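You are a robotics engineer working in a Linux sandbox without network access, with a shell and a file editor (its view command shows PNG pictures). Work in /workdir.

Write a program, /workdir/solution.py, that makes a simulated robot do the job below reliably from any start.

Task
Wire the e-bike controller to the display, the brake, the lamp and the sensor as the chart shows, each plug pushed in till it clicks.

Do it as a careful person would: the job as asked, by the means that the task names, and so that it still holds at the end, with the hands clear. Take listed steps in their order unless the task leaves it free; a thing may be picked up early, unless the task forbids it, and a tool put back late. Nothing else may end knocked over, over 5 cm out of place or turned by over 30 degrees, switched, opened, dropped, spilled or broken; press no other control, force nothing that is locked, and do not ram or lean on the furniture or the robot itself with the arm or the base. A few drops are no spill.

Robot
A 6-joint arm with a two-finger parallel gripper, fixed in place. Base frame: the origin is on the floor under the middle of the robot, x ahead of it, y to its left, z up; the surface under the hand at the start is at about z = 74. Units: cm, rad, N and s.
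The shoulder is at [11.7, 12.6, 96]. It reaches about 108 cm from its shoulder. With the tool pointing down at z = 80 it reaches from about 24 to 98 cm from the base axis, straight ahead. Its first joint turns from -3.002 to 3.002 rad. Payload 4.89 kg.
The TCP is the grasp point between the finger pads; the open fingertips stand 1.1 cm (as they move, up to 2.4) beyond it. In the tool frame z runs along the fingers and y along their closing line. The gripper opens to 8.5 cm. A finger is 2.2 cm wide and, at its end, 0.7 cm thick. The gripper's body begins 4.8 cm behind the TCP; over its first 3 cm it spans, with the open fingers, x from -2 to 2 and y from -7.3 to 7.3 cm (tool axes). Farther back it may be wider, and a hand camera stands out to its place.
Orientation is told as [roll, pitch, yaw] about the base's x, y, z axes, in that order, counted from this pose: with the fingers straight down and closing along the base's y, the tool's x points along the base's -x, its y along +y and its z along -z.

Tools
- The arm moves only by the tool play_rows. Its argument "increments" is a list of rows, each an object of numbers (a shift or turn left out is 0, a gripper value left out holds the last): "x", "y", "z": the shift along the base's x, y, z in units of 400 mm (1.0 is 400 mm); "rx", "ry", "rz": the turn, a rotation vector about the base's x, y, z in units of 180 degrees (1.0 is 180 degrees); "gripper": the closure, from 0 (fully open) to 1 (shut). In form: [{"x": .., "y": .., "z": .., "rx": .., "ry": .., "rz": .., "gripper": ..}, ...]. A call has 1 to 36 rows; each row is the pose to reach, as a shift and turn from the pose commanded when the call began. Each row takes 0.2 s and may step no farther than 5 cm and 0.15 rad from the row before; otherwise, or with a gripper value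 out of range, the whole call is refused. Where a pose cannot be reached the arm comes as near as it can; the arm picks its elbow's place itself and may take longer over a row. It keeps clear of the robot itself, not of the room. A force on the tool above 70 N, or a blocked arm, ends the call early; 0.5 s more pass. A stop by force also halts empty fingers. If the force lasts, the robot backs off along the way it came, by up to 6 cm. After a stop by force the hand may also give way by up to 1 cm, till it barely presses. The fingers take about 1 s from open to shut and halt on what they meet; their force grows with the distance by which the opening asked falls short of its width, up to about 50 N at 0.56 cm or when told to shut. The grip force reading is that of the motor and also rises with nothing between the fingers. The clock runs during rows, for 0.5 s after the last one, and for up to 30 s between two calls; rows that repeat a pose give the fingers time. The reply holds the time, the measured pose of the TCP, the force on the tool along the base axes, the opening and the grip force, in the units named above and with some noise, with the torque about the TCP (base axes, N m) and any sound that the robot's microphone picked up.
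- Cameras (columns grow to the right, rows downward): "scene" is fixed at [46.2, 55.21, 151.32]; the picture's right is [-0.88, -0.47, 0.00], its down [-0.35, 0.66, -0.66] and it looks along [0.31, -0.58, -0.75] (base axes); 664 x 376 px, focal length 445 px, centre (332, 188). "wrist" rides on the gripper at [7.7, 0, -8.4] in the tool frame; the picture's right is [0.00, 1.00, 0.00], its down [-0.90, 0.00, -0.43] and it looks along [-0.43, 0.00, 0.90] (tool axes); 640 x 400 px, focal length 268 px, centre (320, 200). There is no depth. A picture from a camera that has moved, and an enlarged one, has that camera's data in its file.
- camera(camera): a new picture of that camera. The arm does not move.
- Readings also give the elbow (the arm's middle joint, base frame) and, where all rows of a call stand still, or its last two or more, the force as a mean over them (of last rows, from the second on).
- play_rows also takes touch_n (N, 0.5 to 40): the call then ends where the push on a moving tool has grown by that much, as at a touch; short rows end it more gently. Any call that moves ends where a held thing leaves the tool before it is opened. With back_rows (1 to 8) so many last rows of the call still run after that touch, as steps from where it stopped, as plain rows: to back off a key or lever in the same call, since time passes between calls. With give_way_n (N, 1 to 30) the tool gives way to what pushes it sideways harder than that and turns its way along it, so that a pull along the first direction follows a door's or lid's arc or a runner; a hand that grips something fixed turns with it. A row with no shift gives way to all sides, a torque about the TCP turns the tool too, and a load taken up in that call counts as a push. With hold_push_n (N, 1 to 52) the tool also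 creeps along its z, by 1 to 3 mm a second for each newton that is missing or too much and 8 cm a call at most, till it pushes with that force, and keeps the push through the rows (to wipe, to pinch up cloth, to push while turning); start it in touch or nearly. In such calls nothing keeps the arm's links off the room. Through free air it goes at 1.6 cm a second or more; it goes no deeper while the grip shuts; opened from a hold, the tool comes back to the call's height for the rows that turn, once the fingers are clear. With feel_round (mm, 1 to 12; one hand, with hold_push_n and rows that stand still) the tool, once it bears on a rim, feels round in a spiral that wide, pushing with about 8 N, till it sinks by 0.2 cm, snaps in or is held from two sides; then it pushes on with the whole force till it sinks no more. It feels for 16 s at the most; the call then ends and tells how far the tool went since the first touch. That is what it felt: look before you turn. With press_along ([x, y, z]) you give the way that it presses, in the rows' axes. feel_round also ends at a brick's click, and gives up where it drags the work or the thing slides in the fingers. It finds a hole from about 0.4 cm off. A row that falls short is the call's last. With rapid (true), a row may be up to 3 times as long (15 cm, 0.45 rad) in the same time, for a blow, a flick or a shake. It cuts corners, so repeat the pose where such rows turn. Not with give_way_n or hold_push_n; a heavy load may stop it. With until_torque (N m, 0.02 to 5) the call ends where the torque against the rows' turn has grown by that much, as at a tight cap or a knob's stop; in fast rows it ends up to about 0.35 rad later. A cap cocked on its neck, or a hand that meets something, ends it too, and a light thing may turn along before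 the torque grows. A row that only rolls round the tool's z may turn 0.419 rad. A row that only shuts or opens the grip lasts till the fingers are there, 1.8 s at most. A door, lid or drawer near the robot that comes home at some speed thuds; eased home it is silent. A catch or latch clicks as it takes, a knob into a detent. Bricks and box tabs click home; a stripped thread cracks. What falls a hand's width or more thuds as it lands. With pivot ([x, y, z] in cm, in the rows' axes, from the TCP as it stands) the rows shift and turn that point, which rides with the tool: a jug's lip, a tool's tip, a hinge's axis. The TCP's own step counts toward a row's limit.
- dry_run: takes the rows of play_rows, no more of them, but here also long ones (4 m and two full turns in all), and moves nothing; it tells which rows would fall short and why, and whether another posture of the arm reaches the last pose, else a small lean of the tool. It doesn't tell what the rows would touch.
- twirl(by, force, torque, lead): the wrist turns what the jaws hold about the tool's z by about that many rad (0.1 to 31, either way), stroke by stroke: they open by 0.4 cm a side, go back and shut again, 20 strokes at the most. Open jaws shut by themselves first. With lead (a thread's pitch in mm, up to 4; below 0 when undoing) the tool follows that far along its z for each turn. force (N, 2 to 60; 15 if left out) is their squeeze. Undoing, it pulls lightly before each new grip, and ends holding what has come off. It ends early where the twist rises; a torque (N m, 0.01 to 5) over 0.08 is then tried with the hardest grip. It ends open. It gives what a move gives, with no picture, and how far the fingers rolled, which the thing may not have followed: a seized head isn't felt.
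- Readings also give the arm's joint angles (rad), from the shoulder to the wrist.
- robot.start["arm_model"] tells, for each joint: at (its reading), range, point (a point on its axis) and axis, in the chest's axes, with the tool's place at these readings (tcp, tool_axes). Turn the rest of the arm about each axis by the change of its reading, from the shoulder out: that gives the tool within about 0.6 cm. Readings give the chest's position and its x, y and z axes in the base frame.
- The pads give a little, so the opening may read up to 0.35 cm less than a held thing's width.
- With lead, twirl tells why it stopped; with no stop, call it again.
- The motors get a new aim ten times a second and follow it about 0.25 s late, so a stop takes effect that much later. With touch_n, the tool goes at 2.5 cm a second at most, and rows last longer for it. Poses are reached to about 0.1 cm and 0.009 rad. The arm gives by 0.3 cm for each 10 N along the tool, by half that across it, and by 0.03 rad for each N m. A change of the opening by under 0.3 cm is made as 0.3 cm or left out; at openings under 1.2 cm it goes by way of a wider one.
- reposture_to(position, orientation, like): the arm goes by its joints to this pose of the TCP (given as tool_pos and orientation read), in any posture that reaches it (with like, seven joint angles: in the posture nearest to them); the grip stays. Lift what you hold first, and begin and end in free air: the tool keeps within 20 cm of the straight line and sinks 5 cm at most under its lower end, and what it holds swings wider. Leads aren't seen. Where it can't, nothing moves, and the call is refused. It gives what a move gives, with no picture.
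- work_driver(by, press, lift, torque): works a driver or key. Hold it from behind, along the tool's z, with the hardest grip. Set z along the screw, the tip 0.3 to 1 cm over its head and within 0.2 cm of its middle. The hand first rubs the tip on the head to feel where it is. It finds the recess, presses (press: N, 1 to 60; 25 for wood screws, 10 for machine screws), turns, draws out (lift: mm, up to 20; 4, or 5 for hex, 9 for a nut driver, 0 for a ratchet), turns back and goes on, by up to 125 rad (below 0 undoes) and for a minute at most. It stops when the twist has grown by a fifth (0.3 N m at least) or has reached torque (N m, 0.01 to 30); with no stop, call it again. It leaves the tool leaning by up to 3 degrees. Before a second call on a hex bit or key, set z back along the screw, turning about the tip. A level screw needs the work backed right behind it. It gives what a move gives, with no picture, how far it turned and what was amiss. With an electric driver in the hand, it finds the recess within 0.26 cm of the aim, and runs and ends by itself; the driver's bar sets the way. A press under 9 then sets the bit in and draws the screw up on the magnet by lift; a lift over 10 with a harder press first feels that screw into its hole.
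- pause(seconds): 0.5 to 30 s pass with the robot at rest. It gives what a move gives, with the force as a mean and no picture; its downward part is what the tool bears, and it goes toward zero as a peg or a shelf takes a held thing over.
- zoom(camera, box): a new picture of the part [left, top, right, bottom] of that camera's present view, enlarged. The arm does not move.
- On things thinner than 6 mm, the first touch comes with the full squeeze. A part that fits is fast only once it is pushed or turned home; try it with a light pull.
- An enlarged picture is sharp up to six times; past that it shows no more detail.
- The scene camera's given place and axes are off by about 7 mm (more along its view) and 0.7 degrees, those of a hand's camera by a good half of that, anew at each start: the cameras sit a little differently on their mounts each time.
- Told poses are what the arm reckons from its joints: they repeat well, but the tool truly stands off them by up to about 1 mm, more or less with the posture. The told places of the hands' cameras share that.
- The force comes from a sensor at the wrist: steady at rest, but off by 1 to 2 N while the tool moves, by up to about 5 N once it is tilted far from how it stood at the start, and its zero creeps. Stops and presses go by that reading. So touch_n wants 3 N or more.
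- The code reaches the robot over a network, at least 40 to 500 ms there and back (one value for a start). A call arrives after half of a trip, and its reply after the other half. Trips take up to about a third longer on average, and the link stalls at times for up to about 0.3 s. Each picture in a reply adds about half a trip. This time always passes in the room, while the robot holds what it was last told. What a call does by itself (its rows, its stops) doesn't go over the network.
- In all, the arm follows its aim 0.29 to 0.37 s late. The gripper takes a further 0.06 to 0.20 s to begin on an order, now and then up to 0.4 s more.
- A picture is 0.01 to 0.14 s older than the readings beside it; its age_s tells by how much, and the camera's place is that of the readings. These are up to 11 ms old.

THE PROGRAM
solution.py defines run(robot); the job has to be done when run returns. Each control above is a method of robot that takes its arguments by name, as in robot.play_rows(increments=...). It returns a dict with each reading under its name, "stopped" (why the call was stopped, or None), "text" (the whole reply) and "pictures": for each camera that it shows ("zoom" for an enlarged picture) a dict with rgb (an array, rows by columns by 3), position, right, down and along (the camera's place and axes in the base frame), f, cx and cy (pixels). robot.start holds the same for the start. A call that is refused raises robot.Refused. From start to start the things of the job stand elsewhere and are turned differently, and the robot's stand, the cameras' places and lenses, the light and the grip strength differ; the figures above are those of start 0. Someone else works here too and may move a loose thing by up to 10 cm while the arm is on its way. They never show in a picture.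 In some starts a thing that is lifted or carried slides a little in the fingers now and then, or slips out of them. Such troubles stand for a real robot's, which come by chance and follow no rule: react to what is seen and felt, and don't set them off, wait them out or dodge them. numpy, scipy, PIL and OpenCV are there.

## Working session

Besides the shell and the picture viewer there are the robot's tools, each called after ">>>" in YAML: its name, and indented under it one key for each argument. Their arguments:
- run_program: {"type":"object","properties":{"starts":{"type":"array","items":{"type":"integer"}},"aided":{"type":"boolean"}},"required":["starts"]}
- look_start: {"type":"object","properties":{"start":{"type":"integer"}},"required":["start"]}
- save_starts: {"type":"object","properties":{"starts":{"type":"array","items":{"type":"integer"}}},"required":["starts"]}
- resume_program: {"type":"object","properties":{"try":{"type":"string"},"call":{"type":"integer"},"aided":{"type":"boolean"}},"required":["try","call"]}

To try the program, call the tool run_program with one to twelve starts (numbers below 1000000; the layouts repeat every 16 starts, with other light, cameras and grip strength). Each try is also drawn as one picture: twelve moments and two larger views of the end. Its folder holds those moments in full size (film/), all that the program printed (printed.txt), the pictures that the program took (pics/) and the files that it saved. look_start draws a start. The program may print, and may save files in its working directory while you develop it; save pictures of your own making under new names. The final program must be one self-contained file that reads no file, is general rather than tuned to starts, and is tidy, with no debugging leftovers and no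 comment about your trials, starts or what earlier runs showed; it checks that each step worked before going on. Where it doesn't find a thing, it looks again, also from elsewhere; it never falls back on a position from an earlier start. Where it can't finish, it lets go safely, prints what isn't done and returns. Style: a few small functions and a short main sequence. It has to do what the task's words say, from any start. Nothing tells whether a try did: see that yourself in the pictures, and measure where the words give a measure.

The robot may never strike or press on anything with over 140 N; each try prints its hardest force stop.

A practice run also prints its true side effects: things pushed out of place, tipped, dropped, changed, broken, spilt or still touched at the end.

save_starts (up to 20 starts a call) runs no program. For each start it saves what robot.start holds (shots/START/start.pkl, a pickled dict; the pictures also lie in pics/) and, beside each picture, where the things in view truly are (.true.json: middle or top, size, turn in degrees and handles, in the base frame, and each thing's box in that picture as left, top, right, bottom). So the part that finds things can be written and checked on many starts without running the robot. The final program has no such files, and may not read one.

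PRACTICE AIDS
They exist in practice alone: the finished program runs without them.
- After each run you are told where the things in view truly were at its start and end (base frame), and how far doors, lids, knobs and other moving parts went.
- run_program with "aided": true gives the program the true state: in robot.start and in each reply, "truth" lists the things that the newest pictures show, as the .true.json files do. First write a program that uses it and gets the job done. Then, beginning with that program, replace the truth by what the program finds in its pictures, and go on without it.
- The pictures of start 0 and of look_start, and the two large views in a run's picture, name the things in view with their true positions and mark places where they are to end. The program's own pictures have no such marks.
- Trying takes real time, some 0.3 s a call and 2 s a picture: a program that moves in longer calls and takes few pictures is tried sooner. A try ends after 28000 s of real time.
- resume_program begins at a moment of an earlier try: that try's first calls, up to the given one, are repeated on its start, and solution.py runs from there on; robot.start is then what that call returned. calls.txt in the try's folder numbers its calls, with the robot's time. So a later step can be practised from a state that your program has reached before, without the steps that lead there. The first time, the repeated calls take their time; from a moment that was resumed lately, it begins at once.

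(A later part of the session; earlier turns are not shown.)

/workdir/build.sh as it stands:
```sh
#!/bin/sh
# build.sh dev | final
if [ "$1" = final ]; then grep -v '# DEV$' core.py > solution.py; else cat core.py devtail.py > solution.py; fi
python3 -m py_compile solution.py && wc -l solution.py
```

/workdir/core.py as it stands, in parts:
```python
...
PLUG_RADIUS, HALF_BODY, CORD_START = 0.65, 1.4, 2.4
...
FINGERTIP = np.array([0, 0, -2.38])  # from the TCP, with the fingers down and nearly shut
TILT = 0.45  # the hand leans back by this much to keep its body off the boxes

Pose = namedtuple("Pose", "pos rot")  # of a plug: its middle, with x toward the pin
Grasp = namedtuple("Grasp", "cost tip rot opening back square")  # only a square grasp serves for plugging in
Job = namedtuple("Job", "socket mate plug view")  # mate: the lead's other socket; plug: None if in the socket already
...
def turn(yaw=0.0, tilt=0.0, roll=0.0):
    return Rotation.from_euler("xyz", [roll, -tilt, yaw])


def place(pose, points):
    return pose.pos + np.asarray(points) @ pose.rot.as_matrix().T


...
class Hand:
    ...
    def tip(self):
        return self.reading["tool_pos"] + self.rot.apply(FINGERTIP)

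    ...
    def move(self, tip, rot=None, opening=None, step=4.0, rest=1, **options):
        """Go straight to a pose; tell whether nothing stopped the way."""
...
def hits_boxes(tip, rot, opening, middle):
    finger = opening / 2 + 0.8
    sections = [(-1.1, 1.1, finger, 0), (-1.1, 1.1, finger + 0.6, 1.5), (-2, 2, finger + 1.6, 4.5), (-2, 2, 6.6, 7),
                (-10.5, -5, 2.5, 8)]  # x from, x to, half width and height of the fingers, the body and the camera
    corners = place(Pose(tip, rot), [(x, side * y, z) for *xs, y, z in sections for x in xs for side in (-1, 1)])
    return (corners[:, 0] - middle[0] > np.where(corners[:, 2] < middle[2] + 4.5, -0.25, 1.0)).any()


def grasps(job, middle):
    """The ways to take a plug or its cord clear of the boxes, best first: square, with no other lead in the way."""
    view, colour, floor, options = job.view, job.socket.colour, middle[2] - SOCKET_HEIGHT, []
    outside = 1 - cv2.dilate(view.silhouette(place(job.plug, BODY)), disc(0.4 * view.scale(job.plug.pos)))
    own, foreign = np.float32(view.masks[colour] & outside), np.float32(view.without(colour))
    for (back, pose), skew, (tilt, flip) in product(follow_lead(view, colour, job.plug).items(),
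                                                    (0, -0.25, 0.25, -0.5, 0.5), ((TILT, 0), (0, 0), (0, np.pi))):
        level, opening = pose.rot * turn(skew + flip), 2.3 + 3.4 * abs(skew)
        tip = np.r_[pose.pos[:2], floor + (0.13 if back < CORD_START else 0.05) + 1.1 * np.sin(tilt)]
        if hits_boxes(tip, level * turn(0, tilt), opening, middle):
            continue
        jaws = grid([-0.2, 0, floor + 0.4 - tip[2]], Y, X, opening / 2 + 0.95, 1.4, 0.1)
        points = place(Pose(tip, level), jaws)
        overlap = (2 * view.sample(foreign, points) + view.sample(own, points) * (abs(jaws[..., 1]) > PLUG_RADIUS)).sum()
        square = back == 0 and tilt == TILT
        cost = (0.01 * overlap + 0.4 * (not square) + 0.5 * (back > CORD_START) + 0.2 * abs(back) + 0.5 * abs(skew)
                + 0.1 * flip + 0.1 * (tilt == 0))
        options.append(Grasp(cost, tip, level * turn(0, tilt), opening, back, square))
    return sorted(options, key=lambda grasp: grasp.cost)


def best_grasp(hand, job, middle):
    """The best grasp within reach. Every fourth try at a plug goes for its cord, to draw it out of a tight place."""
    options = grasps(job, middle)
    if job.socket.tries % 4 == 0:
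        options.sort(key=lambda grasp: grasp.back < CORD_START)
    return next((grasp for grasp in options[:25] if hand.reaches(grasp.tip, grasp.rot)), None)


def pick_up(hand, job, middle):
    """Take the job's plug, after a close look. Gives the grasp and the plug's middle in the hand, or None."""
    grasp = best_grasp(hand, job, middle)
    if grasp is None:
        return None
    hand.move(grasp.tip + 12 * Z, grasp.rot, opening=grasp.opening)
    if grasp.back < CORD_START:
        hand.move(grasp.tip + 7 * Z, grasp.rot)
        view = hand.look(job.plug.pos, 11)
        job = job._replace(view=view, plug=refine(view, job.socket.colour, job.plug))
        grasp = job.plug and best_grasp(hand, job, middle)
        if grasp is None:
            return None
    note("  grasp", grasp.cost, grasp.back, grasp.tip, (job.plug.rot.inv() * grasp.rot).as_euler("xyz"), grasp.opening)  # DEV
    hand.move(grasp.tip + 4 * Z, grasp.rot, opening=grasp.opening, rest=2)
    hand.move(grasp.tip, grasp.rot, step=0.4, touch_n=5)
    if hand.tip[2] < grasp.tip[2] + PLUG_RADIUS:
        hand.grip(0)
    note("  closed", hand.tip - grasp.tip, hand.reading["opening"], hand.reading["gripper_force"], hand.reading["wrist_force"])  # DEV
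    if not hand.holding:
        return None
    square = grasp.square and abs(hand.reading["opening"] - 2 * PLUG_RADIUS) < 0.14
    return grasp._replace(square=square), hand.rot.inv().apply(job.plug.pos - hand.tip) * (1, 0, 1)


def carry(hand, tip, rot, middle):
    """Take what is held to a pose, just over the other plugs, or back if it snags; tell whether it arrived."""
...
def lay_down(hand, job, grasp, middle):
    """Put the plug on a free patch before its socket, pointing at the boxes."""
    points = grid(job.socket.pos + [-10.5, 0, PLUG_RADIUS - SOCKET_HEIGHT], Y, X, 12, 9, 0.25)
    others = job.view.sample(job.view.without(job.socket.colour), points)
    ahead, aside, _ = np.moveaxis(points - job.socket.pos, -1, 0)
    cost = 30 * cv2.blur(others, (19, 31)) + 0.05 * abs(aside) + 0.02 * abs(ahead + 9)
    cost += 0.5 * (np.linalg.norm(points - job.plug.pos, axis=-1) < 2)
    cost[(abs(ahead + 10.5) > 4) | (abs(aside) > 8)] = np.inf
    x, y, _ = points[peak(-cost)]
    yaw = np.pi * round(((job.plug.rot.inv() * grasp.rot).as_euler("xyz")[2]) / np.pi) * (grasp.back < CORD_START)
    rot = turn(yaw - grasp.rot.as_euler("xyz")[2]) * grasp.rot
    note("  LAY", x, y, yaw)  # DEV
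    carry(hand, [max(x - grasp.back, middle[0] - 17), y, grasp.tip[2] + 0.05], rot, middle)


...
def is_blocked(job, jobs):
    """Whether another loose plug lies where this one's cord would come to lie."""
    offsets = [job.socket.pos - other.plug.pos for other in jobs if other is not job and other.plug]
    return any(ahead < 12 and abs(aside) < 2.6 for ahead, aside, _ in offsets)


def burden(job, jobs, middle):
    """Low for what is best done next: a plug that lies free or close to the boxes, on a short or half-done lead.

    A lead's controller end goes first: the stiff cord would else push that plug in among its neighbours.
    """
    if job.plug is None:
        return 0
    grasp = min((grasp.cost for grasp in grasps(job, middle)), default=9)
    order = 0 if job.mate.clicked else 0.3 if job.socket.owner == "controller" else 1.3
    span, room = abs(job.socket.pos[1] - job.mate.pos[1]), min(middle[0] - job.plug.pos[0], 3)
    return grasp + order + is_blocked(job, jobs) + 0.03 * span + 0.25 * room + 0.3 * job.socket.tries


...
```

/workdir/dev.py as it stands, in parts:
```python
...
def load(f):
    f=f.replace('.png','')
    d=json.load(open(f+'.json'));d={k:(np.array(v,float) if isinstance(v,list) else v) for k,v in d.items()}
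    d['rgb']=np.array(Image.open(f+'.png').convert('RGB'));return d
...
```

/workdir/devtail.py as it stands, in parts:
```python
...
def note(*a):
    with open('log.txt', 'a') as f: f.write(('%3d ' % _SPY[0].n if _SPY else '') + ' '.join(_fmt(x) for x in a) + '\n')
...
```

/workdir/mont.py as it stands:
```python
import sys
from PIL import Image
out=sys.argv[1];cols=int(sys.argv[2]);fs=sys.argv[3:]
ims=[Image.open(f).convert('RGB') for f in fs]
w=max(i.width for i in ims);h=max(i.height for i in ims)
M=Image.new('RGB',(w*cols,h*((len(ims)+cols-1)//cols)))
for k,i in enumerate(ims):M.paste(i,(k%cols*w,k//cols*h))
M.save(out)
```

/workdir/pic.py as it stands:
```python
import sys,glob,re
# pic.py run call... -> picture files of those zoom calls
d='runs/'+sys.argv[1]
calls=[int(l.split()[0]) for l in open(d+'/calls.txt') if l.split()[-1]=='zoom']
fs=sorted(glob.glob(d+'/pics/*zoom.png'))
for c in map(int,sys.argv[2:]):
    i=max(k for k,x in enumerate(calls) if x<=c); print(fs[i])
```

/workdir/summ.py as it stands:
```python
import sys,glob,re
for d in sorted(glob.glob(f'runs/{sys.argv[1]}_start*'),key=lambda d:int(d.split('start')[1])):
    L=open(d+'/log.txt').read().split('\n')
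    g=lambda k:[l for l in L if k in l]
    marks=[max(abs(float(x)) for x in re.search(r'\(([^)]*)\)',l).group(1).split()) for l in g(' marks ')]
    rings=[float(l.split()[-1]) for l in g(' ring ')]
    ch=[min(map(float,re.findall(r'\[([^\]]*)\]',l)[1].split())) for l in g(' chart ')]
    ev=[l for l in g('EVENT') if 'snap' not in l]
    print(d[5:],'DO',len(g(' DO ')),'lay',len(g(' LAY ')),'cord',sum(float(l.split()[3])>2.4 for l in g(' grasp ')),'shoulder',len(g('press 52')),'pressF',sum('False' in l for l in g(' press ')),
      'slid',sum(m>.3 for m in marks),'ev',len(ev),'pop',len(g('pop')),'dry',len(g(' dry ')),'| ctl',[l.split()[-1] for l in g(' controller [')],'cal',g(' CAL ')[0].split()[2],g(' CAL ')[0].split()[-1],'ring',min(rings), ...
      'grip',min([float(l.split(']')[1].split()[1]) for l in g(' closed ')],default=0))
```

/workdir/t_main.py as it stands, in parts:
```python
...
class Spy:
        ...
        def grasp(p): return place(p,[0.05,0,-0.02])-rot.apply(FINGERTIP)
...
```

>>> run_program:
  starts: [20,24,16,18,23,28,31,17]
  aided: true

```text
start 20: the program ran to its end; ended at 541 s after 289 calls; force stops 0; side effects: none; picture: runs/023_start20/film.png
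truly, at the start (base frame, cm): green lead middle [71.2, 14.9, 74.3]; green plug middle [82.4, 0.3, 74.6], turned -85.0 degrees; green plug middle [79.5, 31.4, 74.6], turned -85.0 degrees; red lead middle [74.4, 20.3, 74.3]; red plug middle [77.5, 8.4, 74.6], turned -109.0 degrees; red plug middle [84.2, 27.6, 74.6], turned -109.0 degrees; blue lead middle [69.1, -15.9, 74.5]; blue plug middle [80.4, -9.7, 74.6], turned -112.0 degrees; blue plug middle [69.8, -28.1, 74.7], turned -120.0 degrees; yellow lead middle [69.8, -20.1, 74.3]; yellow plug middle [78.1, -3.5, 74.6], turned -82.0 degrees; yellow plug middle [81.2, -34.7, 74.6], turned -84.0 degrees
truly, at the end (base frame, cm): green lead middle [74.7, 13.8, 75.1]; green plug middle [85.0, -0.8, 76.8], turned -90.0 degrees; green plug middle [85.0, 28.5, 76.8], turned -90.0 degrees; red lead middle [76.7, 9.8, 75.5]; red plug middle [85.0, 3.7, 76.8], turned -90.0 degrees; red plug middle [85.0, 16.0, 76.8], turned -90.0 degrees; blue lead middle [76.7, -15.8, 75.6]; blue plug middle [85.0, -9.7, 76.8], turned -91.0 degrees; blue plug middle [85.0, -22.0, 76.9], turned -90.0 degrees; yellow lead middle [74.7, -19.9, 75.1]; yellow plug middle [85.0, -5.3, 76.8], turned -90.0 degrees; yellow plug middle [85.0, -34.5, 76.8], turned -90.0 degrees
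All eight plugs have clicked and stand in their sockets.

start 24: the program ran to its end; ended at 428 s after 258 calls; force stops 0; side effects: none; picture: runs/023_start24/film.png
truly, at the start (base frame, cm): green lead middle [67.6, 21.7, 74.3]; green plug middle [75.7, 5.1, 74.6], turned -96.0 degrees; green plug middle [78.9, 36.2, 74.6], turned -96.0 degrees; red lead middle [68.7, 17.9, 74.3]; red plug middle [76.7, 8.6, 74.6], turned -83.0 degrees; red plug middle [74.2, 28.8, 74.6], turned -83.0 degrees; blue lead middle [75.8, -17.5, 74.3]; blue plug middle [78.6, -5.6, 74.6], turned -69.0 degrees; blue plug middle [85.7, -24.6, 74.6], turned -69.0 degrees; yellow lead middle [72.6, -14.2, 74.3]; yellow plug middle [83.2, 0.9, 74.6], turned -93.0 degrees; yellow plug middle [81.5, -30.3, 74.6], turned -93.0 degrees
truly, at the end (base frame, cm): green lead middle [74.7, 18.8, 75.1]; green plug middle [85.0, 4.2, 76.8], turned -90.0 degrees; green plug middle [85.0, 33.5, 76.8], turned -90.0 degrees; red lead middle [76.7, 14.8, 75.4]; red plug middle [85.0, 8.7, 76.8], turned -90.0 degrees; red plug middle [85.0, 21.0, 76.8], turned -90.0 degrees; blue lead middle [76.7, -10.8, 75.4]; blue plug middle [85.0, -4.8, 76.8], turned -90.0 degrees; blue plug middle [85.0, -17.0, 76.8], turned -90.0 degrees; yellow lead middle [74.7, -14.8, 75.1]; yellow plug middle [85.0, -0.3, 76.8], turned -90.0 degrees; yellow plug middle [85.0, -29.5, 76.8], turned -90.0 degrees
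All eight plugs have clicked and stand in their sockets.

start 16: the program ran to its end; ended at 441 s after 254 calls; force stops 0; side effects: none; picture: runs/023_start16/film.png
truly, at the start (base frame, cm): green lead middle [66.6, 20.4, 74.3]; green plug middle [73.6, 3.4, 74.6], turned -100.0 degrees; green plug middle [78.8, 34.2, 74.6], turned -100.0 degrees; red lead middle [71.4, 19.9, 74.3]; red plug middle [75.8, 8.5, 74.6], turned -103.0 degrees; red plug middle [80.3, 28.3, 74.6], turned -103.0 degrees; blue lead middle [74.1, -17.0, 74.3]; blue plug middle [75.3, -4.8, 74.6], turned -62.0 degrees; blue plug middle [84.9, -22.7, 74.6], turned -62.0 degrees; yellow lead middle [67.0, -13.9, 74.3]; yellow plug middle [81.8, -2.9, 74.6], turned -111.0 degrees; yellow plug middle [70.4, -32.0, 74.6], turned -111.0 degrees
truly, at the end (base frame, cm): green lead middle [74.7, 18.8, 75.1]; green plug middle [85.0, 4.2, 76.8], turned -90.0 degrees; green plug middle [85.0, 33.5, 76.8], turned -90.0 degrees; red lead middle [76.7, 14.8, 75.5]; red plug middle [85.0, 8.7, 76.8], turned -90.0 degrees; red plug middle [85.0, 21.0, 76.8], turned -90.0 degrees; blue lead middle [76.7, -10.8, 75.5]; blue plug middle [85.0, -4.8, 76.8], turned -90.0 degrees; blue plug middle [85.0, -17.0, 76.8], turned -90.0 degrees; yellow lead middle [74.7, -14.8, 75.1]; yellow plug middle [85.0, -0.3, 76.8], turned -90.0 degrees; yellow plug middle [85.0, -29.5, 76.8], turned -90.0 degrees; wiring chart middle [108.9, 8.8, 87.3], turned -90.0 degrees
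All eight plugs have clicked and stand in their sockets.

start 18: the program ran to its end; ended at 429 s after 249 calls; force stops 0; side effects: none; picture: runs/023_start18/film.png
truly, at the start (base frame, cm): green lead middle [61.1, 12.1, 74.3]; green plug middle [73.2, -1.8, 74.6], turned -81.0 degrees; green plug middle [68.2, 29.1, 74.6], turned -81.0 degrees; red lead middle [69.8, 16.9, 74.3]; red plug middle [77.5, 7.4, 74.6], turned -85.0 degrees; red plug middle [75.7, 27.6, 74.6], turned -85.0 degrees; blue lead middle [68.1, -16.1, 74.3]; blue plug middle [79.1, -10.7, 74.6], turned -120.0 degrees; blue plug middle [68.9, -28.3, 74.6], turned -120.0 degrees; yellow lead middle [59.0, -21.5, 74.2]; yellow plug middle [69.4, -6.2, 74.6], turned -92.0 degrees; yellow plug middle [68.2, -37.4, 74.6], turned -92.0 degrees
truly, at the end (base frame, cm): green lead middle [69.7, 13.8, 75.1]; green plug middle [80.0, -0.8, 76.8], turned -90.0 degrees; green plug middle [80.0, 28.5, 76.8], turned -90.0 degrees; red lead middle [71.7, 9.8, 75.5]; red plug middle [80.0, 3.7, 76.8], turned -90.0 degrees; red plug middle [80.0, 16.0, 76.8], turned -90.0 degrees; blue lead middle [71.7, -15.8, 75.5]; blue plug middle [80.0, -9.8, 76.8], turned -90.0 degrees; blue plug middle [80.0, -22.0, 76.8], turned -90.0 degrees; yellow lead middle [69.7, -19.8, 75.1]; yellow plug middle [80.0, -5.3, 76.8], turned -90.0 degrees; yellow plug middle [80.0, -34.5, 76.8], turned -90.0 degrees
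All eight plugs have clicked and stand in their sockets.

start 23: the program ran to its end; ended at 543 s after 257 calls; force stops 0; side effects: none; picture: runs/023_start23/film.png
truly, at the start (base frame, cm): green lead middle [63.7, 20.0, 74.3]; green plug middle [68.4, 2.1, 74.6], turned -107.0 degrees; green plug middle [77.7, 32.0, 74.6], turned -107.0 degrees; red lead middle [69.9, 11.2, 74.3]; red plug middle [76.9, 1.2, 74.6], turned -89.0 degrees; red plug middle [76.5, 21.5, 74.6], turned -89.0 degrees; blue lead middle [67.8, -20.3, 74.3]; blue plug middle [75.0, -10.5, 74.6], turned -92.0 degrees; blue plug middle [74.2, -30.8, 74.6], turned -92.0 degrees; yellow lead middle [61.8, -24.0, 74.3]; yellow plug middle [68.7, -6.9, 74.6], turned -80.0 degrees; yellow plug middle [74.1, -37.7, 74.6], turned -80.0 degrees
truly, at the end (base frame, cm): green lead middle [69.7, 13.8, 75.1]; green plug middle [80.0, -0.8, 76.8], turned -90.0 degrees; green plug middle [80.0, 28.5, 76.8], turned -90.0 degrees; red lead middle [71.7, 9.8, 75.5]; red plug middle [80.0, 3.7, 76.8], turned -90.0 degrees; red plug middle [80.0, 16.0, 76.8], turned -91.0 degrees; blue lead middle [71.7, -15.8, 75.4]; blue plug middle [80.0, -9.8, 76.8], turned -90.0 degrees; blue plug middle [80.0, -22.0, 76.8], turned -89.0 degrees; yellow lead middle [69.7, -19.8, 75.1]; yellow plug middle [80.0, -5.3, 76.8], turned -90.0 degrees; yellow plug middle [80.0, -34.5, 76.8], turned -90.0 degrees; wiring chart middle [103.4, -1.2, 87.3], turned -86.0 degrees
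All eight plugs have clicked and stand in their sockets.

start 28: the program ran to its end; ended at 678 s after 419 calls; force stops 0; side effects: none; picture: runs/023_start28/film.png
truly, at the start (base frame, cm): green lead middle [73.3, 1.3, 74.3]; green plug middle [86.6, -11.4, 74.6], turned -75.0 degrees; green plug middle [78.8, 18.9, 74.6], turned -75.0 degrees; red lead middle [78.3, 10.9, 74.3]; red plug middle [80.8, -1.1, 74.6], turned -112.0 degrees; red plug middle [88.4, 17.8, 74.6], turned -112.0 degrees; blue lead middle [80.0, -29.3, 74.3]; blue plug middle [91.0, -24.8, 74.6], turned -126.0 degrees; blue plug middle [80.3, -41.5, 74.7], turned -123.0 degrees; yellow lead middle [79.7, -35.8, 74.4]; yellow plug middle [88.1, -19.6, 74.6], turned -86.0 degrees; yellow plug middle [90.7, -50.7, 74.6], turned -87.0 degrees
truly, at the end (base frame, cm): green lead middle [79.7, 3.8, 75.1]; green plug middle [90.0, -10.8, 76.8], turned -90.0 degrees; green plug middle [90.0, 18.5, 76.8], turned -90.0 degrees; red lead middle [81.7, -0.2, 75.5]; red plug middle [90.0, -6.3, 76.8], turned -90.0 degrees; red plug middle [90.0, 6.0, 76.8], turned -90.0 degrees; blue lead middle [81.9, -26.1, 75.6]; blue plug middle [90.0, -19.7, 76.8], turned -91.0 degrees; blue plug middle [90.0, -32.0, 76.8], turned -89.0 degrees; yellow lead middle [80.3, -30.3, 75.2]; yellow plug middle [90.0, -15.2, 76.8], turned -90.0 degrees; yellow plug middle [90.0, -44.5, 76.8], turned -90.0 degrees
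All eight plugs have clicked and stand in their sockets.

start 31: the program ran to its end; ended at 427 s after 250 calls; force stops 0; side effects: none; picture: runs/023_start31/film.png
truly, at the start (base frame, cm): green lead middle [61.7, 25.8, 74.3]; green plug middle [72.2, 10.7, 74.6], turned -87.0 degrees; green plug middle [70.7, 41.9, 74.6], turned -87.0 degrees; red lead middle [65.7, 30.3, 74.3]; red plug middle [69.3, 18.6, 74.6], turned -107.0 degrees; red plug middle [75.2, 38.0, 74.6], turned -107.0 degrees; blue lead middle [61.0, -8.6, 74.3]; blue plug middle [68.0, 1.4, 74.7], turned -91.0 degrees; blue plug middle [67.6, -18.9, 74.6], turned -91.0 degrees; yellow lead middle [69.2, -13.1, 74.3]; yellow plug middle [79.1, -0.3, 74.6], turned -105.0 degrees; yellow plug middle [70.8, -30.4, 74.6], turned -105.0 degrees
truly, at the end (base frame, cm): green lead middle [69.7, 23.8, 75.1]; green plug middle [80.0, 9.2, 76.8], turned -90.0 degrees; green plug middle [80.0, 38.5, 76.8], turned -90.0 degrees; red lead middle [71.7, 19.8, 75.5]; red plug middle [80.0, 13.7, 76.8], turned -90.0 degrees; red plug middle [80.0, 26.0, 76.8], turned -90.0 degrees; blue lead middle [71.7, -5.8, 75.6]; blue plug middle [80.0, 0.3, 76.8], turned -91.0 degrees; blue plug middle [80.0, -12.0, 76.9], turned -90.0 degrees; yellow lead middle [73.8, -9.1, 75.1]; yellow plug middle [80.0, 4.7, 76.8], turned -90.0 degrees; yellow plug middle [80.0, -24.5, 76.8], turned -90.0 degrees
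All eight plugs have clicked and stand in their sockets.

start 17: the program ran to its end; ended at 423 s after 261 calls; force stops 0; side effects: none; picture: runs/023_start17/film.png
truly, at the start (base frame, cm): green lead middle [75.5, 21.5, 74.3]; green plug middle [82.3, 4.3, 74.6], turned -101.0 degrees; green plug middle [88.0, 35.1, 74.6], turned -101.0 degrees; red lead middle [75.8, 17.9, 74.3]; red plug middle [82.5, 7.8, 74.6], turned -90.0 degrees; red plug middle [82.6, 28.1, 74.6], turned -90.0 degrees; blue lead middle [75.2, -16.6, 74.3]; blue plug middle [81.2, -5.9, 74.6], turned -86.0 degrees; blue plug middle [82.8, -26.2, 74.6], turned -86.0 degrees; yellow lead middle [72.0, -15.8, 74.3]; yellow plug middle [81.8, -0.2, 74.6], turned -90.0 degrees; yellow plug middle [81.7, -31.5, 74.6], turned -90.0 degrees
truly, at the end (base frame, cm): green lead middle [79.7, 18.8, 75.1]; green plug middle [90.0, 4.2, 76.8], turned -90.0 degrees; green plug middle [90.0, 33.5, 76.8], turned -90.0 degrees; red lead middle [81.7, 14.8, 75.4]; red plug middle [90.0, 8.7, 76.8], turned -90.0 degrees; red plug middle [90.0, 21.0, 76.8], turned -90.0 degrees; blue lead middle [81.7, -10.8, 75.5]; blue plug middle [90.0, -4.8, 76.8], turned -90.0 degrees; blue plug middle [90.0, -17.0, 76.8], turned -90.0 degrees; yellow lead middle [79.7, -14.8, 75.1]; yellow plug middle [90.0, -0.3, 76.8], turned -90.0 degrees; yellow plug middle [90.0, -29.5, 76.8], turned -90.0 degrees; wiring chart middle [119.4, 8.1, 87.3], turned -91.0 degrees
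All eight plugs have clicked and stand in their sockets.
```

```bash
cd /workdir && python3 summ.py 023; grep -c 'SNAG\|HOOKED' runs/023_start*/log.txt; grep -v 'spot\|filled\|eased\|press' runs/023_start28/log.txt | cut -c1-230
```

```text
023_start16 DO 8 lay 0 cord 0 shoulder 1 pressF 1 slid 0 ev 0 pop 0 dry 0 | ctl ['0.80'] cal 28 2.59 ring 0.92 4 chart [0.94] grip 41.8
023_start17 DO 8 lay 0 cord 0 shoulder 1 pressF 1 slid 0 ev 0 pop 0 dry 0 | ctl ['0.80'] cal 26 5.61 ring 0.88 4 chart [0.93] grip 49.1
023_start18 DO 8 lay 0 cord 0 shoulder 0 pressF 0 slid 0 ev 0 pop 0 dry 0 | ctl ['0.79'] cal 28 1.46 ring 0.9 4 chart [0.92] grip 53.0
023_start20 DO 10 lay 2 cord 0 shoulder 0 pressF 0 slid 2 ev 1 pop 0 dry 1 | ctl ['0.81'] cal 28 2.86 ring 0.87 4 chart [0.94] grip 57.6
023_start23 DO 8 lay 0 cord 0 shoulder 1 pressF 1 slid 0 ev 0 pop 0 dry 0 | ctl ['0.76'] cal 28 1.41 ring 0.92 4 chart [0.97] grip 43.1
023_start24 DO 8 lay 0 cord 0 shoulder 1 pressF 1 slid 0 ev 0 pop 0 dry 0 | ctl ['0.85'] cal 28 1.15 ring 0.94 4 chart [0.95] grip 41.4
023_start28 DO 16 lay 5 cord 1 shoulder 2 pressF 2 slid 1 ev 0 pop 0 dry 53 | ctl ['0.79'] cal 24 1.53 ring 0.87 4 chart [0.95] grip 42.3
023_start31 DO 8 lay 0 cord 0 shoulder 0 pressF 0 slid 0 ev 0 pop 0 dry 0 | ctl ['0.83'] cal 28 1.97 ring 0.94 4 chart [0.93] grip 50.6
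runs/023_start16/log.txt:0
runs/023_start17/log.txt:0
runs/023_start18/log.txt:0
runs/023_start20/log.txt:0
runs/023_start23/log.txt:0
runs/023_start24/log.txt:0
runs/023_start28/log.txt:0
runs/023_start31/log.txt:0
  2 controller [92.20 -13.20 76.80] 0.79
 16 CAL 24 [0.35 0.19 -0.39] [8.07 -5.07 -3.18] [91.47 -12.95 76.80] 0.42 1.53
 18   ring [0.00 1.48 0.04] 0.87
 20   ring [0.00 0.96 0.04] 0.92
 22   ring [0.00 -1.00 0.00] 0.93
 24   ring [0.00 -1.48 0.04] 0.93
 26 chart [1.00 0.00 3.00 2.00] [0.97 0.96 0.95 0.97]
 30 JOBS ((red c 1.42 False) (red d 2.40 False) (green c 1.95 False) (green d 4.74 True) (yellow d 2.91 False) (yellow c 2.02 False) (blue d 2.42 False) (blue c 3.43 True))
 30 DO red controller 1 [-10.45 5.05 -2.15] 40.00
 34   refine [80.79 -1.01 74.65] -22.05 0.02 (TRUE [-0.22 0.05 -0.05] -22 90)
 35   grasp 0.00 0 [80.79 -1.01 74.61] [0.00 -0.45 -0.00] 2.30
 38   closed [0.01 0.02 0.03] 1.29 45.80 (-0.30 -0.20 0.90)
 42   marks red (0.06 0.05) (TRUE [0.02 0.02 -0.06] 0 90) 1.29
 49     EVENT snap  (88.95 -6.22 78.97) (-14.70 -1.80 -2.40)
 58 JOBS ((red d 1.12 False) (green c 1.93 False) (green d 2.93 False) (yellow d 2.91 False) (yellow c 1.93 False) (blue d 2.45 False) (blue c 3.40 True))
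 58 DO red device 1 [-4.15 9.64 -2.15] 91.50
 62   refine [86.88 15.34 74.65] 11.96 0.02 (TRUE [-0.42 -0.35 0.05] 12 90)
 63   grasp 0.00 0 [86.88 15.34 74.61] [0.00 -0.45 -0.00] 2.30
 66   closed [0.01 -0.02 0.08] 1.29 44.50 (0.00 -0.40 0.80)
 70   marks red (-0.00 0.01) (TRUE [-0.01 -0.05 0.04] 1 90) 1.29
 77     EVENT snap  (88.84 6.00 78.94) (-15.80 -0.70 -2.10)
 86 JOBS ((green c 1.93 False) (green d 2.93 False) (yellow d 2.91 False) (yellow c 1.93 False) (blue d 2.47 False) (blue c 3.39 True))
 86 DO green controller 1 [-4.75 -0.50 -2.15] 142.80
 90   refine [86.58 -11.38 74.65] 14.75 0.04 (TRUE [-0.12 -0.20 -0.05] 15 90)
 91   grasp 0.00 0 [86.58 -11.38 74.61] [-0.00 -0.45 0.00] 2.30
 94   closed [-0.02 0.04 0.01] 1.29 45.20 (0.40 -0.70 1.10)
 98   marks green (-0.02 -0.01) (TRUE [0.08 -0.04 -0.06] 0 90) 1.29
105     EVENT snap  (88.91 -10.73 78.93) (-17.40 -4.00 2.10)
114 JOBS ((green d 1.63 False) (yellow d 2.91 False) (yellow c 2.00 False) (blue d 2.42 False) (blue c 3.43 True))
114 DO green device 1 [-12.55 0.42 -2.15] 189.80
118   refine [78.65 18.98 74.65] 8.62 0.03 (TRUE [-0.12 0.05 0.05] 9 90)
119   grasp 0.00 0 [78.65 18.98 74.61] [0.00 -0.45 0.00] 2.30
122   closed [0.02 0.00 -0.06] 1.29 44.10 (0.20 -0.90 1.00)
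126   marks green (-0.00 0.03) (TRUE [0.08 -0.06 -0.03] 0 90) 1.29
144     EVENT snap  (86.72 18.52 78.29) (-33.30 -1.10 -0.40)
151 JOBS ((yellow d 2.91 False) (yellow c 1.93 False) (blue d 2.51 False) (blue c 3.40 True))
151 DO yellow controller 1 [-3.25 -4.30 -2.15] 255.00
155   refine [88.01 -19.60 74.65] 4.25 0.01 (TRUE [-0.12 -0.10 -0.05] 4 90)
156   grasp 0.01 0 [88.01 -19.60 74.61] [-0.00 -0.45 0.00] 2.30
159   closed [-0.07 0.00 0.07] 1.29 44.80 (0.20 -0.90 1.60)
163   marks yellow (-0.00 0.03) (TRUE [-0.02 -0.07 0.02] -1 90) 1.29
170     EVENT snap  (88.84 -15.20 78.97) (-16.20 -0.80 0.30)
177 JOBS ((yellow d 1.73 False) (blue d 2.95 False) (blue c 2.31 False))
177 DO yellow device 1 [-1.00 -5.82 -2.15] 298.60
181   refine [90.30 -50.24 74.65] -13.56 0.02 (TRUE [-0.17 -0.05 0.05] -13 90)
182   grasp 0.60 1.00 [89.33 -50.00 74.61] [0.00 -0.45 -0.00] 2.30
185   closed [0.01 0.02 -0.06] 1.25 44.90 (0.00 -0.30 1.20)
185   LAY 82.47 -44.68 0.00
193 JOBS ((yellow d 1.93 False) (blue d 2.42 False) (blue c 2.33 False))
193 DO yellow device 2 [-8.05 -1.02 -2.15] 334.50
197   refine [83.16 -45.42 74.65] 3.96 0.02 (TRUE [-0.22 -0.05 -0.05] 5 90)
198   grasp 0.00 0 [83.16 -45.42 74.61] [0.00 -0.45 0.00] 2.30
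201   closed [-0.04 0.08 -0.00] 1.29 44.70 (-0.30 -0.40 0.50)
205   marks yellow (-0.06 -0.03) (TRUE [-0.01 -0.06 -0.03] 0 90) 1.29
212     EVENT snap  (88.92 -44.46 78.91) (-12.80 -2.10 -2.00)
219 JOBS ((blue d 4.62 False) (blue c 2.09 False))
219 DO blue controller 1 [-0.40 -5.05 -2.15] 377.80
223   refine [91.01 -24.66 74.65] -38.14 0.04 (TRUE [0.03 -0.05 0.05] -39 90)
224   grasp 1.32 1.60 [89.75 -23.67 74.61] [0.00 -0.45 0.50] 4.00
227   closed [0.02 -0.02 0.21] 0.53 42.30 (-1.00 -0.10 4.20)
227   LAY 82.72 -19.70 0.00
235 JOBS ((blue d 2.96 False) (blue c 1.72 False))
235 DO blue controller 2 [-5.35 0.65 -2.15] 411.90
239   refine [85.79 -19.10 74.65] -0.02 0.04 (TRUE [-0.32 -0.05 0.05] 0 90)
240   grasp 0.00 0 [85.79 -19.10 74.61] [-0.00 -0.45 0.00] 2.30
243   closed [-0.01 0.01 -0.02] 1.29 44.70 (0.40 -0.10 1.20)
247   marks blue (-0.00 0.01) (TRUE [0.03 -0.00 0.05] 0 90) 1.29
253     EVENT snap  (88.84 -19.71 78.86) (-7.90 -2.00 -3.10)
260 JOBS ((blue d 2.37 False))
260 DO blue device 1 [-10.90 -9.15 -2.15] 451.50
261 dry would fall short: row 1 (row 1: joint 6 at its end (1 is at the shoulder); short by 2.0 cm and 0.209 rad; another postur
265   refine [80.42 -40.93 74.65] -27.86 0.03 (TRUE [-0.17 0.10 0.05] -27 88)
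266   grasp 1.33 -0.50 [80.86 -41.16 74.13] [0.00 0.00 3.14] 2.30
269   closed [-0.00 0.00 -0.06] 1.29 44.80 (0.20 -0.50 0.30)
269   LAY 82.47 -31.95 -3.14
277 JOBS ((yellow d 3.04 False) (blue d 1.42 False))
277 DO blue device 2 [-9.25 -1.35 -2.15] 491.80
278 dry would fall short: row 1 (row 1: joint 6 at its end (1 is at the shoulder); short by 16.8 cm and 2.426 rad; another postu
279 dry would fall short: row 1 (row 1: joint 6 at its end (1 is at the shoulder); short by 16.8 cm and 2.653 rad; another postu
280 dry would fall short: row 1 (row 1: joint 6 at its end (1 is at the shoulder); short by 16.8 cm and 2.182 rad; another postu
281 dry would fall short: row 1 (row 1: joint 6 at its end (1 is at the shoulder); short by 16.8 cm and 2.897 rad; another postu
282 dry would fall short: row 1 (row 1: joint 6 at its end (1 is at the shoulder); short by 16.8 cm and 1.937 rad; another postu
283 dry would fall short: row 1 (row 1: joint 6 at its end (1 is at the shoulder); short by 17.0 cm and 2.409 rad; another postu
284 dry would fall short: row 1 (row 1: joint 6 at its end (1 is at the shoulder); short by 16.8 cm and 2.426 rad; another postu
285 dry would fall short: row 1 (row 1: joint 6 at its end (1 is at the shoulder); short by 16.9 cm and 2.426 rad; another postu
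286 dry would fall short: row 1 (row 1: joint 6 at its end (1 is at the shoulder); short by 17.0 cm and 2.409 rad; another postu
287 dry would fall short: row 1 (row 1: joint 6 at its end (1 is at the shoulder); short by 17.0 cm and 2.409 rad; another postu
288 dry would fall short: row 1 (row 1: joint 6 at its end (1 is at the shoulder); short by 16.9 cm and 2.426 rad; another postu
289 dry would fall short: row 1 (row 1: joint 6 at its end (1 is at the shoulder); short by 17.0 cm and 2.653 rad; another postu
290 dry would fall short: row 1 (row 1: joint 6 at its end (1 is at the shoulder); short by 16.8 cm and 2.653 rad; another postu
291 dry would fall short: row 1 (row 1: joint 6 at its end (1 is at the shoulder); short by 16.8 cm and 2.182 rad; another postu
292 dry would fall short: row 1 (row 1: joint 6 at its end (1 is at the shoulder); short by 16.9 cm and 2.653 rad; another postu
293 dry would fall short: row 1 (row 1: joint 6 at its end (1 is at the shoulder); short by 16.9 cm and 2.182 rad; another postu
294 dry would fall short: row 1 (row 1: joint 6 at its end (1 is at the shoulder); short by 17.0 cm and 2.147 rad; another postu
295 dry would fall short: row 1 (row 1: joint 6 at its end (1 is at the shoulder); short by 17.1 cm and 2.409 rad; another postu
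296 dry would fall short: row 1 (row 1: joint 6 at its end (1 is at the shoulder); short by 17.0 cm and 2.426 rad; another postu
297 dry would fall short: row 1 (row 1: joint 6 at its end (1 is at the shoulder); short by 17.0 cm and 2.653 rad; another postu
298 dry would fall short: row 1 (row 1: joint 6 at its end (1 is at the shoulder); short by 17.0 cm and 2.147 rad; another postu
299 dry would fall short: row 1 (row 1: joint 6 at its end (1 is at the shoulder); short by 17.0 cm and 2.653 rad; another postu
300 dry would fall short: row 1 (row 1: joint 6 at its end (1 is at the shoulder); short by 17.0 cm and 2.147 rad; another postu
301 dry would fall short: row 1 (row 1: joint 6 at its end (1 is at the shoulder); short by 16.9 cm and 2.653 rad; another postu
302 dry would fall short: row 1 (row 1: joint 6 at its end (1 is at the shoulder); short by 16.9 cm and 2.182 rad; another postu
307 JOBS ((yellow d 3.04 False) (blue d 1.72 False))
307 DO blue device 3 [-9.40 -1.50 -2.15] 504.90
308 dry would fall short: row 1 (row 1: joint 6 at its end (1 is at the shoulder); short by 19.8 cm and 2.409 rad; another postu
309 dry would fall short: row 1 (row 1: joint 6 at its end (1 is at the shoulder); short by 19.8 cm and 2.653 rad; another postu
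310 dry would fall short: row 1 (row 1: joint 6 at its end (1 is at the shoulder); short by 19.8 cm and 2.164 rad; another postu
311 dry would fall short: row 1 (row 1: joint 6 at its end (1 is at the shoulder); short by 19.8 cm and 2.897 rad; another postu
312 dry would fall short: row 1 (row 1: joint 6 at its end (1 is at the shoulder); short by 19.8 cm and 1.92 rad; another postur
313 dry would fall short: row 1 (row 1: joint 6 at its end (1 is at the shoulder); short by 20.0 cm and 2.391 rad; another postu
314 dry would fall short: row 1 (row 1: joint 6 at its end (1 is at the shoulder); short by 19.8 cm and 2.409 rad; another postu
315 dry would fall short: row 1 (row 1: joint 6 at its end (1 is at the shoulder); short by 19.9 cm and 2.409 rad; another postu
316 dry would fall short: row 1 (row 1: joint 6 at its end (1 is at the shoulder); short by 20.0 cm and 2.391 rad; another postu
317 dry would fall short: row 1 (row 1: joint 6 at its end (1 is at the shoulder); short by 20.0 cm and 2.391 rad; another postu
318 dry would fall short: row 1 (row 1: joint 6 at its end (1 is at the shoulder); short by 19.9 cm and 2.409 rad; another postu
319 dry would fall short: row 1 (row 1: joint 6 at its end (1 is at the shoulder); short by 20.0 cm and 2.635 rad; another postu
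320 dry would fall short: row 1 (row 1: joint 6 at its end (1 is at the shoulder); short by 20.0 cm and 2.147 rad; another postu
321 dry would fall short: row 1 (row 1: joint 6 at its end (1 is at the shoulder); short by 19.8 cm and 2.653 rad; another postu
322 dry would fall short: row 1 (row 1: joint 6 at its end (1 is at the shoulder); short by 19.8 cm and 2.164 rad; another postu
323 dry would fall short: row 1 (row 1: joint 6 at its end (1 is at the shoulder); short by 19.9 cm and 2.653 rad; another postu
324 dry would fall short: row 1 (row 1: joint 6 at its end (1 is at the shoulder); short by 19.9 cm and 2.164 rad; another postu
325 dry would fall short: row 1 (row 1: joint 6 at its end (1 is at the shoulder); short by 20.1 cm and 2.391 rad; another postu
326 dry would fall short: row 1 (row 1: joint 6 at its end (1 is at the shoulder); short by 20.0 cm and 2.409 rad; another postu
327 dry would fall short: row 1 (row 1: joint 6 at its end (1 is at the shoulder); short by 20.0 cm and 2.635 rad; another postu
328 dry would fall short: row 1 (row 1: joint 6 at its end (1 is at the shoulder); short by 20.0 cm and 2.147 rad; another postu
329 dry would fall short: row 1 (row 1: joint 6 at its end (1 is at the shoulder); short by 20.0 cm and 2.635 rad; another postu
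330 dry would fall short: row 1 (row 1: joint 6 at its end (1 is at the shoulder); short by 20.0 cm and 2.147 rad; another postu
331 dry would fall short: row 1 (row 1: joint 6 at its end (1 is at the shoulder); short by 19.9 cm and 2.653 rad; another postu
332 dry would fall short: row 1 (row 1: joint 6 at its end (1 is at the shoulder); short by 19.9 cm and 2.164 rad; another postu
337 JOBS ((yellow d 3.07 False) (blue d 2.02 False))
337 DO blue device 4 [-9.25 -1.35 -2.15] 518.20
338 dry would fall short: row 1 (row 1: joint 6 at its end (1 is at the shoulder); short by 23.3 cm and 2.653 rad; another postu
339 dry would fall short: row 1 (row 1: joint 6 at its end (1 is at the shoulder); short by 23.3 cm and 2.635 rad; another postu
341   grasp 1.99 3.40 [78.94 -34.18 74.05] [0.00 0.00 3.14] 2.30
344   closed [-0.02 -0.01 0.03] 0.63 42.60 (0.10 -0.30 -0.20)
344   LAY 83.72 -31.95 0.00
352 JOBS ((yellow d 0 False) (blue d 2.99 False))
352 DO yellow device 3 None 555.30
371 JOBS ((blue d 3.93 False))
371 DO blue device 5 [-13.30 2.10 -2.15] 592.00
375   refine [78.13 -29.94 74.65] 127.44 0.06 (TRUE [-0.17 -0.25 0.35] 123 76)
376   grasp 1.59 0 [78.13 -29.94 74.61] [0.00 -0.45 -0.50] 4.00
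379   closed [0.02 -0.02 0.03] 1.29 45.10 (0.90 -0.40 0.10)
383   marks blue (2.22 0.31) (TRUE [-0.09 -0.01 0.53] 1 73) 1.29
383   LAY 83.22 -31.95 0.00
391 JOBS ((blue d 2.62 False))
391 DO blue device 6 [-8.65 0.00 -2.15] 633.50
395   refine [82.63 -31.96 74.65] 39.46 0.04 (TRUE [-0.12 -0.05 0.05] 40 89)
396   grasp 0.00 0 [82.63 -31.96 74.61] [0.00 -0.45 -0.00] 2.30
399   closed [0.01 0.02 -0.02] 1.29 44.60 (1.00 -0.40 0.50)
403   marks blue (0.08 0.05) (TRUE [0.01 -0.04 0.04] 0 90) 1.29
410     EVENT snap  (88.95 -31.98 78.84) (-14.80 0.10 -1.50)
```

```bash
cd /workdir && python3 - <<'EOF'
import pickle,glob
f=sorted(glob.glob('shots/*/start.pkl'))[0]
s=pickle.load(open(f,'rb'))
m=s['arm_model']
print(type(m), m.keys() if isinstance(m,dict) else '')
for k,v in (m.items() if isinstance(m,dict) else enumerate(m)):
    print(k, v if not isinstance(v,list) else [ (j.get('at'),j.get('range')) if isinstance(j,dict) else j for j in v])
EOF
python3 - <<'EOF'
s=open('/workdir/core.py').read()
def rep(a,b):
    global s
    assert s.count(a)==1,(s.count(a),a)
    s=s.replace(a,b)
rep('''TILT = 0.45  # the hand leans back by this much to keep its body off the boxes
''','''TILT = 0.45  # the hand leans back by this much to keep its body off the boxes
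MOST_YAW = 2.0  # keeps the wrist's last joint away from its ends
''')
rep('''Grasp = namedtuple("Grasp", "cost tip rot opening back square")  # only a square grasp serves for plugging in''',
    '''Grasp = namedtuple("Grasp", "cost tip rot opening back square laying")  # only a square one serves for plugging in''')
rep('''def place(pose, points):''','''def yaw_of(rot):
    return rot.as_euler("xyz")[2]


def place(pose, points):''')
rep('''        if hits_boxes(tip, level * turn(0, tilt), opening, middle):''',
    '''        if abs(yaw_of(level)) > MOST_YAW or hits_boxes(tip, level * turn(0, tilt), opening, middle):''')
rep('''                + 0.1 * flip + 0.1 * (tilt == 0))
        options.append(Grasp(cost, tip, level * turn(0, tilt), opening, back, square))''',
'''                + 0.2 * flip + 0.1 * (tilt == 0))
        laying = turn(np.clip(-np.sign(yaw_of(pose.rot)) * flip, -MOST_YAW, MOST_YAW), tilt)
        options.append(Grasp(cost, tip, level * turn(0, tilt), opening, back, square, laying))''')
rep('''    options = grasps(job, middle)
    if job''','''    options = [grasp for grasp in grasps(job, middle) if abs(yaw_of(grasp.rot) - yaw_of(hand.rot)) < MOST_YAW]
    if job''')
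rep('''    hand.move(grasp.tip + 4 * Z, grasp.rot, opening=grasp.opening, rest=2)
    hand.move(grasp.tip, grasp.rot, step=0.4, touch_n=5)
''','''    if hand.move(grasp.tip + 4 * Z, grasp.rot, opening=grasp.opening, step=1, rest=2, touch_n=10):
        hand.move(grasp.tip, grasp.rot, step=0.4, touch_n=5)
''')
rep('''    yaw = np.pi * round(((job.plug.rot.inv() * grasp.rot).as_euler("xyz")[2]) / np.pi) * (grasp.back < CORD_START)
    rot = turn(yaw - grasp.rot.as_euler("xyz")[2]) * grasp.rot
    note("  LAY", x, y, yaw)  # DEV
    carry(hand, [max(x - grasp.back, middle[0] - 17), y, grasp.tip[2] + 0.05], rot, middle)''',
'''    note("  LAY", x, y, yaw_of(grasp.laying))  # DEV
    carry(hand, [max(x - grasp.back, middle[0] - 17), y, grasp.tip[2] + 0.05], grasp.laying, middle)''')
rep('''grasp + order + is_blocked(job, jobs) + 0.03 * span +''','''grasp + order + 2.5 * is_blocked(job, jobs) + 0.1 * span +''')
open('/workdir/core.py','w').write(s)
EOF
./build.sh dev; grep -v 'spot\|filled\|eased\|press' runs/023_start20/log.txt | cut -c1-200 | sed -n '7,70p'
```

```text
<class 'dict'> dict_keys(['at', 'range', 'point', 'axis', 'slides', 'tcp', 'tool_axes'])
at [-0.42481, 0.15673, 0.0, 1.58389, 1.74079, 1.5708, -0.42534]
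range [[-2.96706, 2.96706], [-1.65806, 1.95477], [0.0, 0.0], [0.03491, 2.86234], [-1.15192, 4.76475], [-2.96706, 2.96706], [-3.05433, 3.05433]]
point [[6.0, 0.0, 0.0], [11.69, 12.57, 0.0], [11.69, 12.57, 0.0], [12.33, -2.1, 41.98], [47.53, -18.02, 35.35], [52.77, -6.45, 35.35], [61.88, -10.58, 25.35]]
axis [[0.0, 0.0, 1.0], [0.4122, 0.9111, 0.0], [0.0, 0.0, 0.0], [0.4122, 0.9111, 0.0], [-0.4122, -0.9111, 0.0], [-0.9111, 0.4122, 0.0], [0.0, 0.0, -1.0]]
slides [False, False, False, False, False, False, False]
tcp [61.88, -10.58, 11.15]
tool_axes [[-1.0, -0.0005, 0.0], [-0.0005, 1.0, 0.0], [0.0, 0.0, -1.0]]
676 solution.py
 26 chart [1.00 0.00 3.00 2.00] [0.98 0.96 0.94 0.99]
 30 JOBS ((red c 1.42 False) (red d 2.22 False) (green c 1.93 False) (green d 3.94 True) (yellow d 2.93 False) (yellow c 1.93 False) (blue d 4.12 False) (blue c 1.42 False))
 30 DO red controller 1 [-8.80 4.45 -2.15] 43.70
 34   refine [77.39 8.49 74.59] -20.02 0.03 (TRUE [-0.15 0.24 0.01] -19 90)
 35   grasp 0.00 0 [77.39 8.49 74.55] [0.00 -0.45 0.00] 2.30
 38   closed [-0.05 0.02 0.05] 1.28 58.00 (-0.90 -0.80 0.20)
 42   marks red (0.08 0.03) (TRUE [0.15 -0.03 0.07] 0 90) 1.28
 49     EVENT snap  (83.82 3.74 78.89) (-16.00 -0.90 -1.00)
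 58 JOBS ((red d 1.12 False) (green c 1.93 False) (green d 2.93 False) (yellow d 2.93 False) (yellow c 1.93 False) (blue d 4.09 False) (blue c 1.42 False))
 58 DO red device 1 [-3.25 9.00 -2.15] 98.20
 62   refine [82.88 25.06 74.59] 9.19 0.02 (TRUE [-0.30 0.14 0.11] 10 90)
 63   grasp 0.00 0 [82.88 25.06 74.55] [-0.00 -0.45 0.00] 2.30
 66   closed [0.01 -0.00 -0.01] 1.28 57.70 (0.00 0.00 -0.60)
 70   marks red (-0.04 -0.09) (TRUE [0.08 0.07 0.10] 0 90) 1.28
 77     EVENT snap  (83.85 15.99 78.82) (-16.40 -2.20 -0.90)
 86 JOBS ((green c 1.93 False) (green d 2.93 False) (yellow d 2.93 False) (yellow c 1.93 False) (blue d 4.11 False) (blue c 1.42 False))
 86 DO blue controller 1 [-5.80 -0.10 -2.15] 153.80
 90   refine [80.29 -9.65 74.59] -22.41 0.04 (TRUE [-0.25 0.19 0.01] -22 90)
 91   grasp 0.00 0 [80.29 -9.65 74.55] [0.00 -0.45 0.00] 2.30
 94   closed [0.02 -0.01 0.04] 1.28 57.60 (-0.70 -0.90 -0.30)
 98   marks blue (0.02 0.05) (TRUE [0.09 -0.01 0.06] 0 91) 1.28
105     EVENT snap  (83.88 -9.79 78.89) (-18.20 1.90 -0.80)
114 JOBS ((yellow d 2.94 False) (yellow c 1.93 False) (blue d 3.25 False) (green c 1.93 False) (green d 2.93 False))
114 DO yellow controller 1 [-8.20 1.70 -2.15] 206.20
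118   refine [77.96 -3.54 74.59] 7.60 0.03 (TRUE [-0.15 0.09 0.01] 8 90)
119   grasp 0.00 0 [77.96 -3.54 74.55] [-0.00 -0.45 0.00] 2.30
122   closed [0.05 0.01 0.01] 1.28 57.80 (-0.40 -0.10 -0.60)
126   marks yellow (-0.04 -0.07) (TRUE [0.14 0.01 -0.01] 0 90) 1.28
132     EVENT snap  (83.92 -5.26 78.86) (-8.40 0.10 -0.90)
141 JOBS ((yellow d 1.63 False) (blue d 2.94 False) (green c 1.93 False) (green d 2.94 False))
141 DO yellow device 1 [-5.20 0.03 -2.15] 256.50
145   refine [81.14 -34.66 74.59] 5.84 0.02 (TRUE [-0.05 -0.21 0.11] 6 90)
146   grasp 0.00 0 [81.14 -34.66 74.55] [0.00 -0.45 0.00] 2.30
149   closed [0.00 -0.03 -0.01] 1.28 57.90 (-0.50 -1.10 0.20)
153   marks yellow (-0.06 -0.11) (TRUE [0.01 -0.01 0.04] 0 90) 1.28
160     EVENT snap  (83.96 -34.52 78.85) (-14.90 3.10 -0.10)
169 JOBS ((blue d 2.48 False) (green c 1.93 False) (green d 2.93 False))
169 DO green controller 1 [-4.00 0.85 -2.15] 306.60
173   refine [82.33 0.27 74.59] 4.09 0.03 (TRUE [-0.05 0.24 0.01] 5 90)
174   grasp 0.00 0 [82.33 0.27 74.55] [-0.00 -0.45 0.00] 2.30
177   closed [0.01 0.04 -0.05] 1.28 57.90 (0.10 -0.40 0.20)
181   marks green (-0.04 -0.05) (TRUE [0.05 -0.02 0.02] 0 90) 1.28
188     EVENT snap  (83.91 -0.80 78.80) (-15.70 0.40 -1.40)
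197 JOBS ((green d 1.63 False) (blue d 2.52 False))
197 DO green device 1 [-6.70 2.97 -2.15] 356.90
201   refine [79.41 31.39 74.59] 5.89 0.04 (TRUE [-0.25 -0.01 0.11] 6 90)
202   grasp 0.00 0 [79.41 31.39 74.55] [-0.00 -0.45 0.00] 2.30
205   closed [-0.00 -0.01 0.00] 1.28 57.70 (0.00 -0.60 -0.10)
209   marks green (0.06 0.09) (TRUE [0.15 0.05 0.10] 0 90) 1.28
217     EVENT snap  (83.86 28.46 78.88) (-24.70 1.00 -0.10)
224 JOBS ((blue d 2.47 False))
224 DO blue device 1 [-12.85 -6.90 -2.15] 406.20
225 dry would fall short: row 1 (row 1: joint 6 at its end (1 is at the shoulder); short by 2.4 cm and 0.262 rad; another postur
229   refine [73.42 -28.89 74.59] -24.47 0.03 (TRUE [-0.10 0.04 0.11] -25 89)
230   grasp 1.62 -0.50 [73.87 -29.10 74.07] [0.00 0.00 3.14] 2.30
232     EVENT None stopped in row 11: the force on the tool changed by as much as was asked; the commanded pose now lies on the r (73.86 -29.13 76.76) (0.70 0.50 1.50)
233   closed [-0.02 -0.05 0.35] 1.28 58.10 (0.20 -0.50 1.00)
233   LAY 77.45 -22.04 3.14
241 JOBS ((blue d 1.42 False))
241 DO blue device 2 [-8.65 -2.70 -2.15] 452.10
245   refine [77.62 -24.72 74.59] 13.52 0.04 (TRUE [-0.10 0.04 0.11] 13 87)
246   grasp 0.00 0 [77.62 -24.72 74.55] [0.00 -0.45 0.00] 2.30
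249   closed [-0.02 -0.01 0.01] 1.28 57.60 (0.10 -0.60 0.60)
253   marks blue (0.34 0.07) (TRUE [0.09 -0.03 0.15] 0 87) 1.28
```

```bash
cd /workdir && python3 mont.py /tmp/m.png 2 $(python3 pic.py 023_start20 112 222 229) $(python3 pic.py 023_start28 265) && grep -v 'spot\|filled\|eased\|press' runs/023_start20/log.txt | cut -c1-200 | sed -n '71,90p'
```

```text
253   LAY 77.45 -22.04 0.00
261 JOBS ((blue d 1.72 False))
261 DO blue device 3 [-8.80 -2.55 -2.15] 492.60
265   refine [77.32 -24.72 74.59] 13.21 0.04 (TRUE [-0.25 -0.11 0.11] 12 86)
266   grasp 0.00 0 [77.32 -24.72 74.55] [0.00 -0.45 0.00] 2.30
269   closed [0.02 -0.06 -0.01] 1.28 57.60 (-0.60 -0.20 0.40)
273   marks blue (0.40 0.13) (TRUE [0.09 0.06 0.13] 0 86) 1.28
280     EVENT snap  (83.85 -22.03 78.85) (-18.30 2.20 1.90)
```

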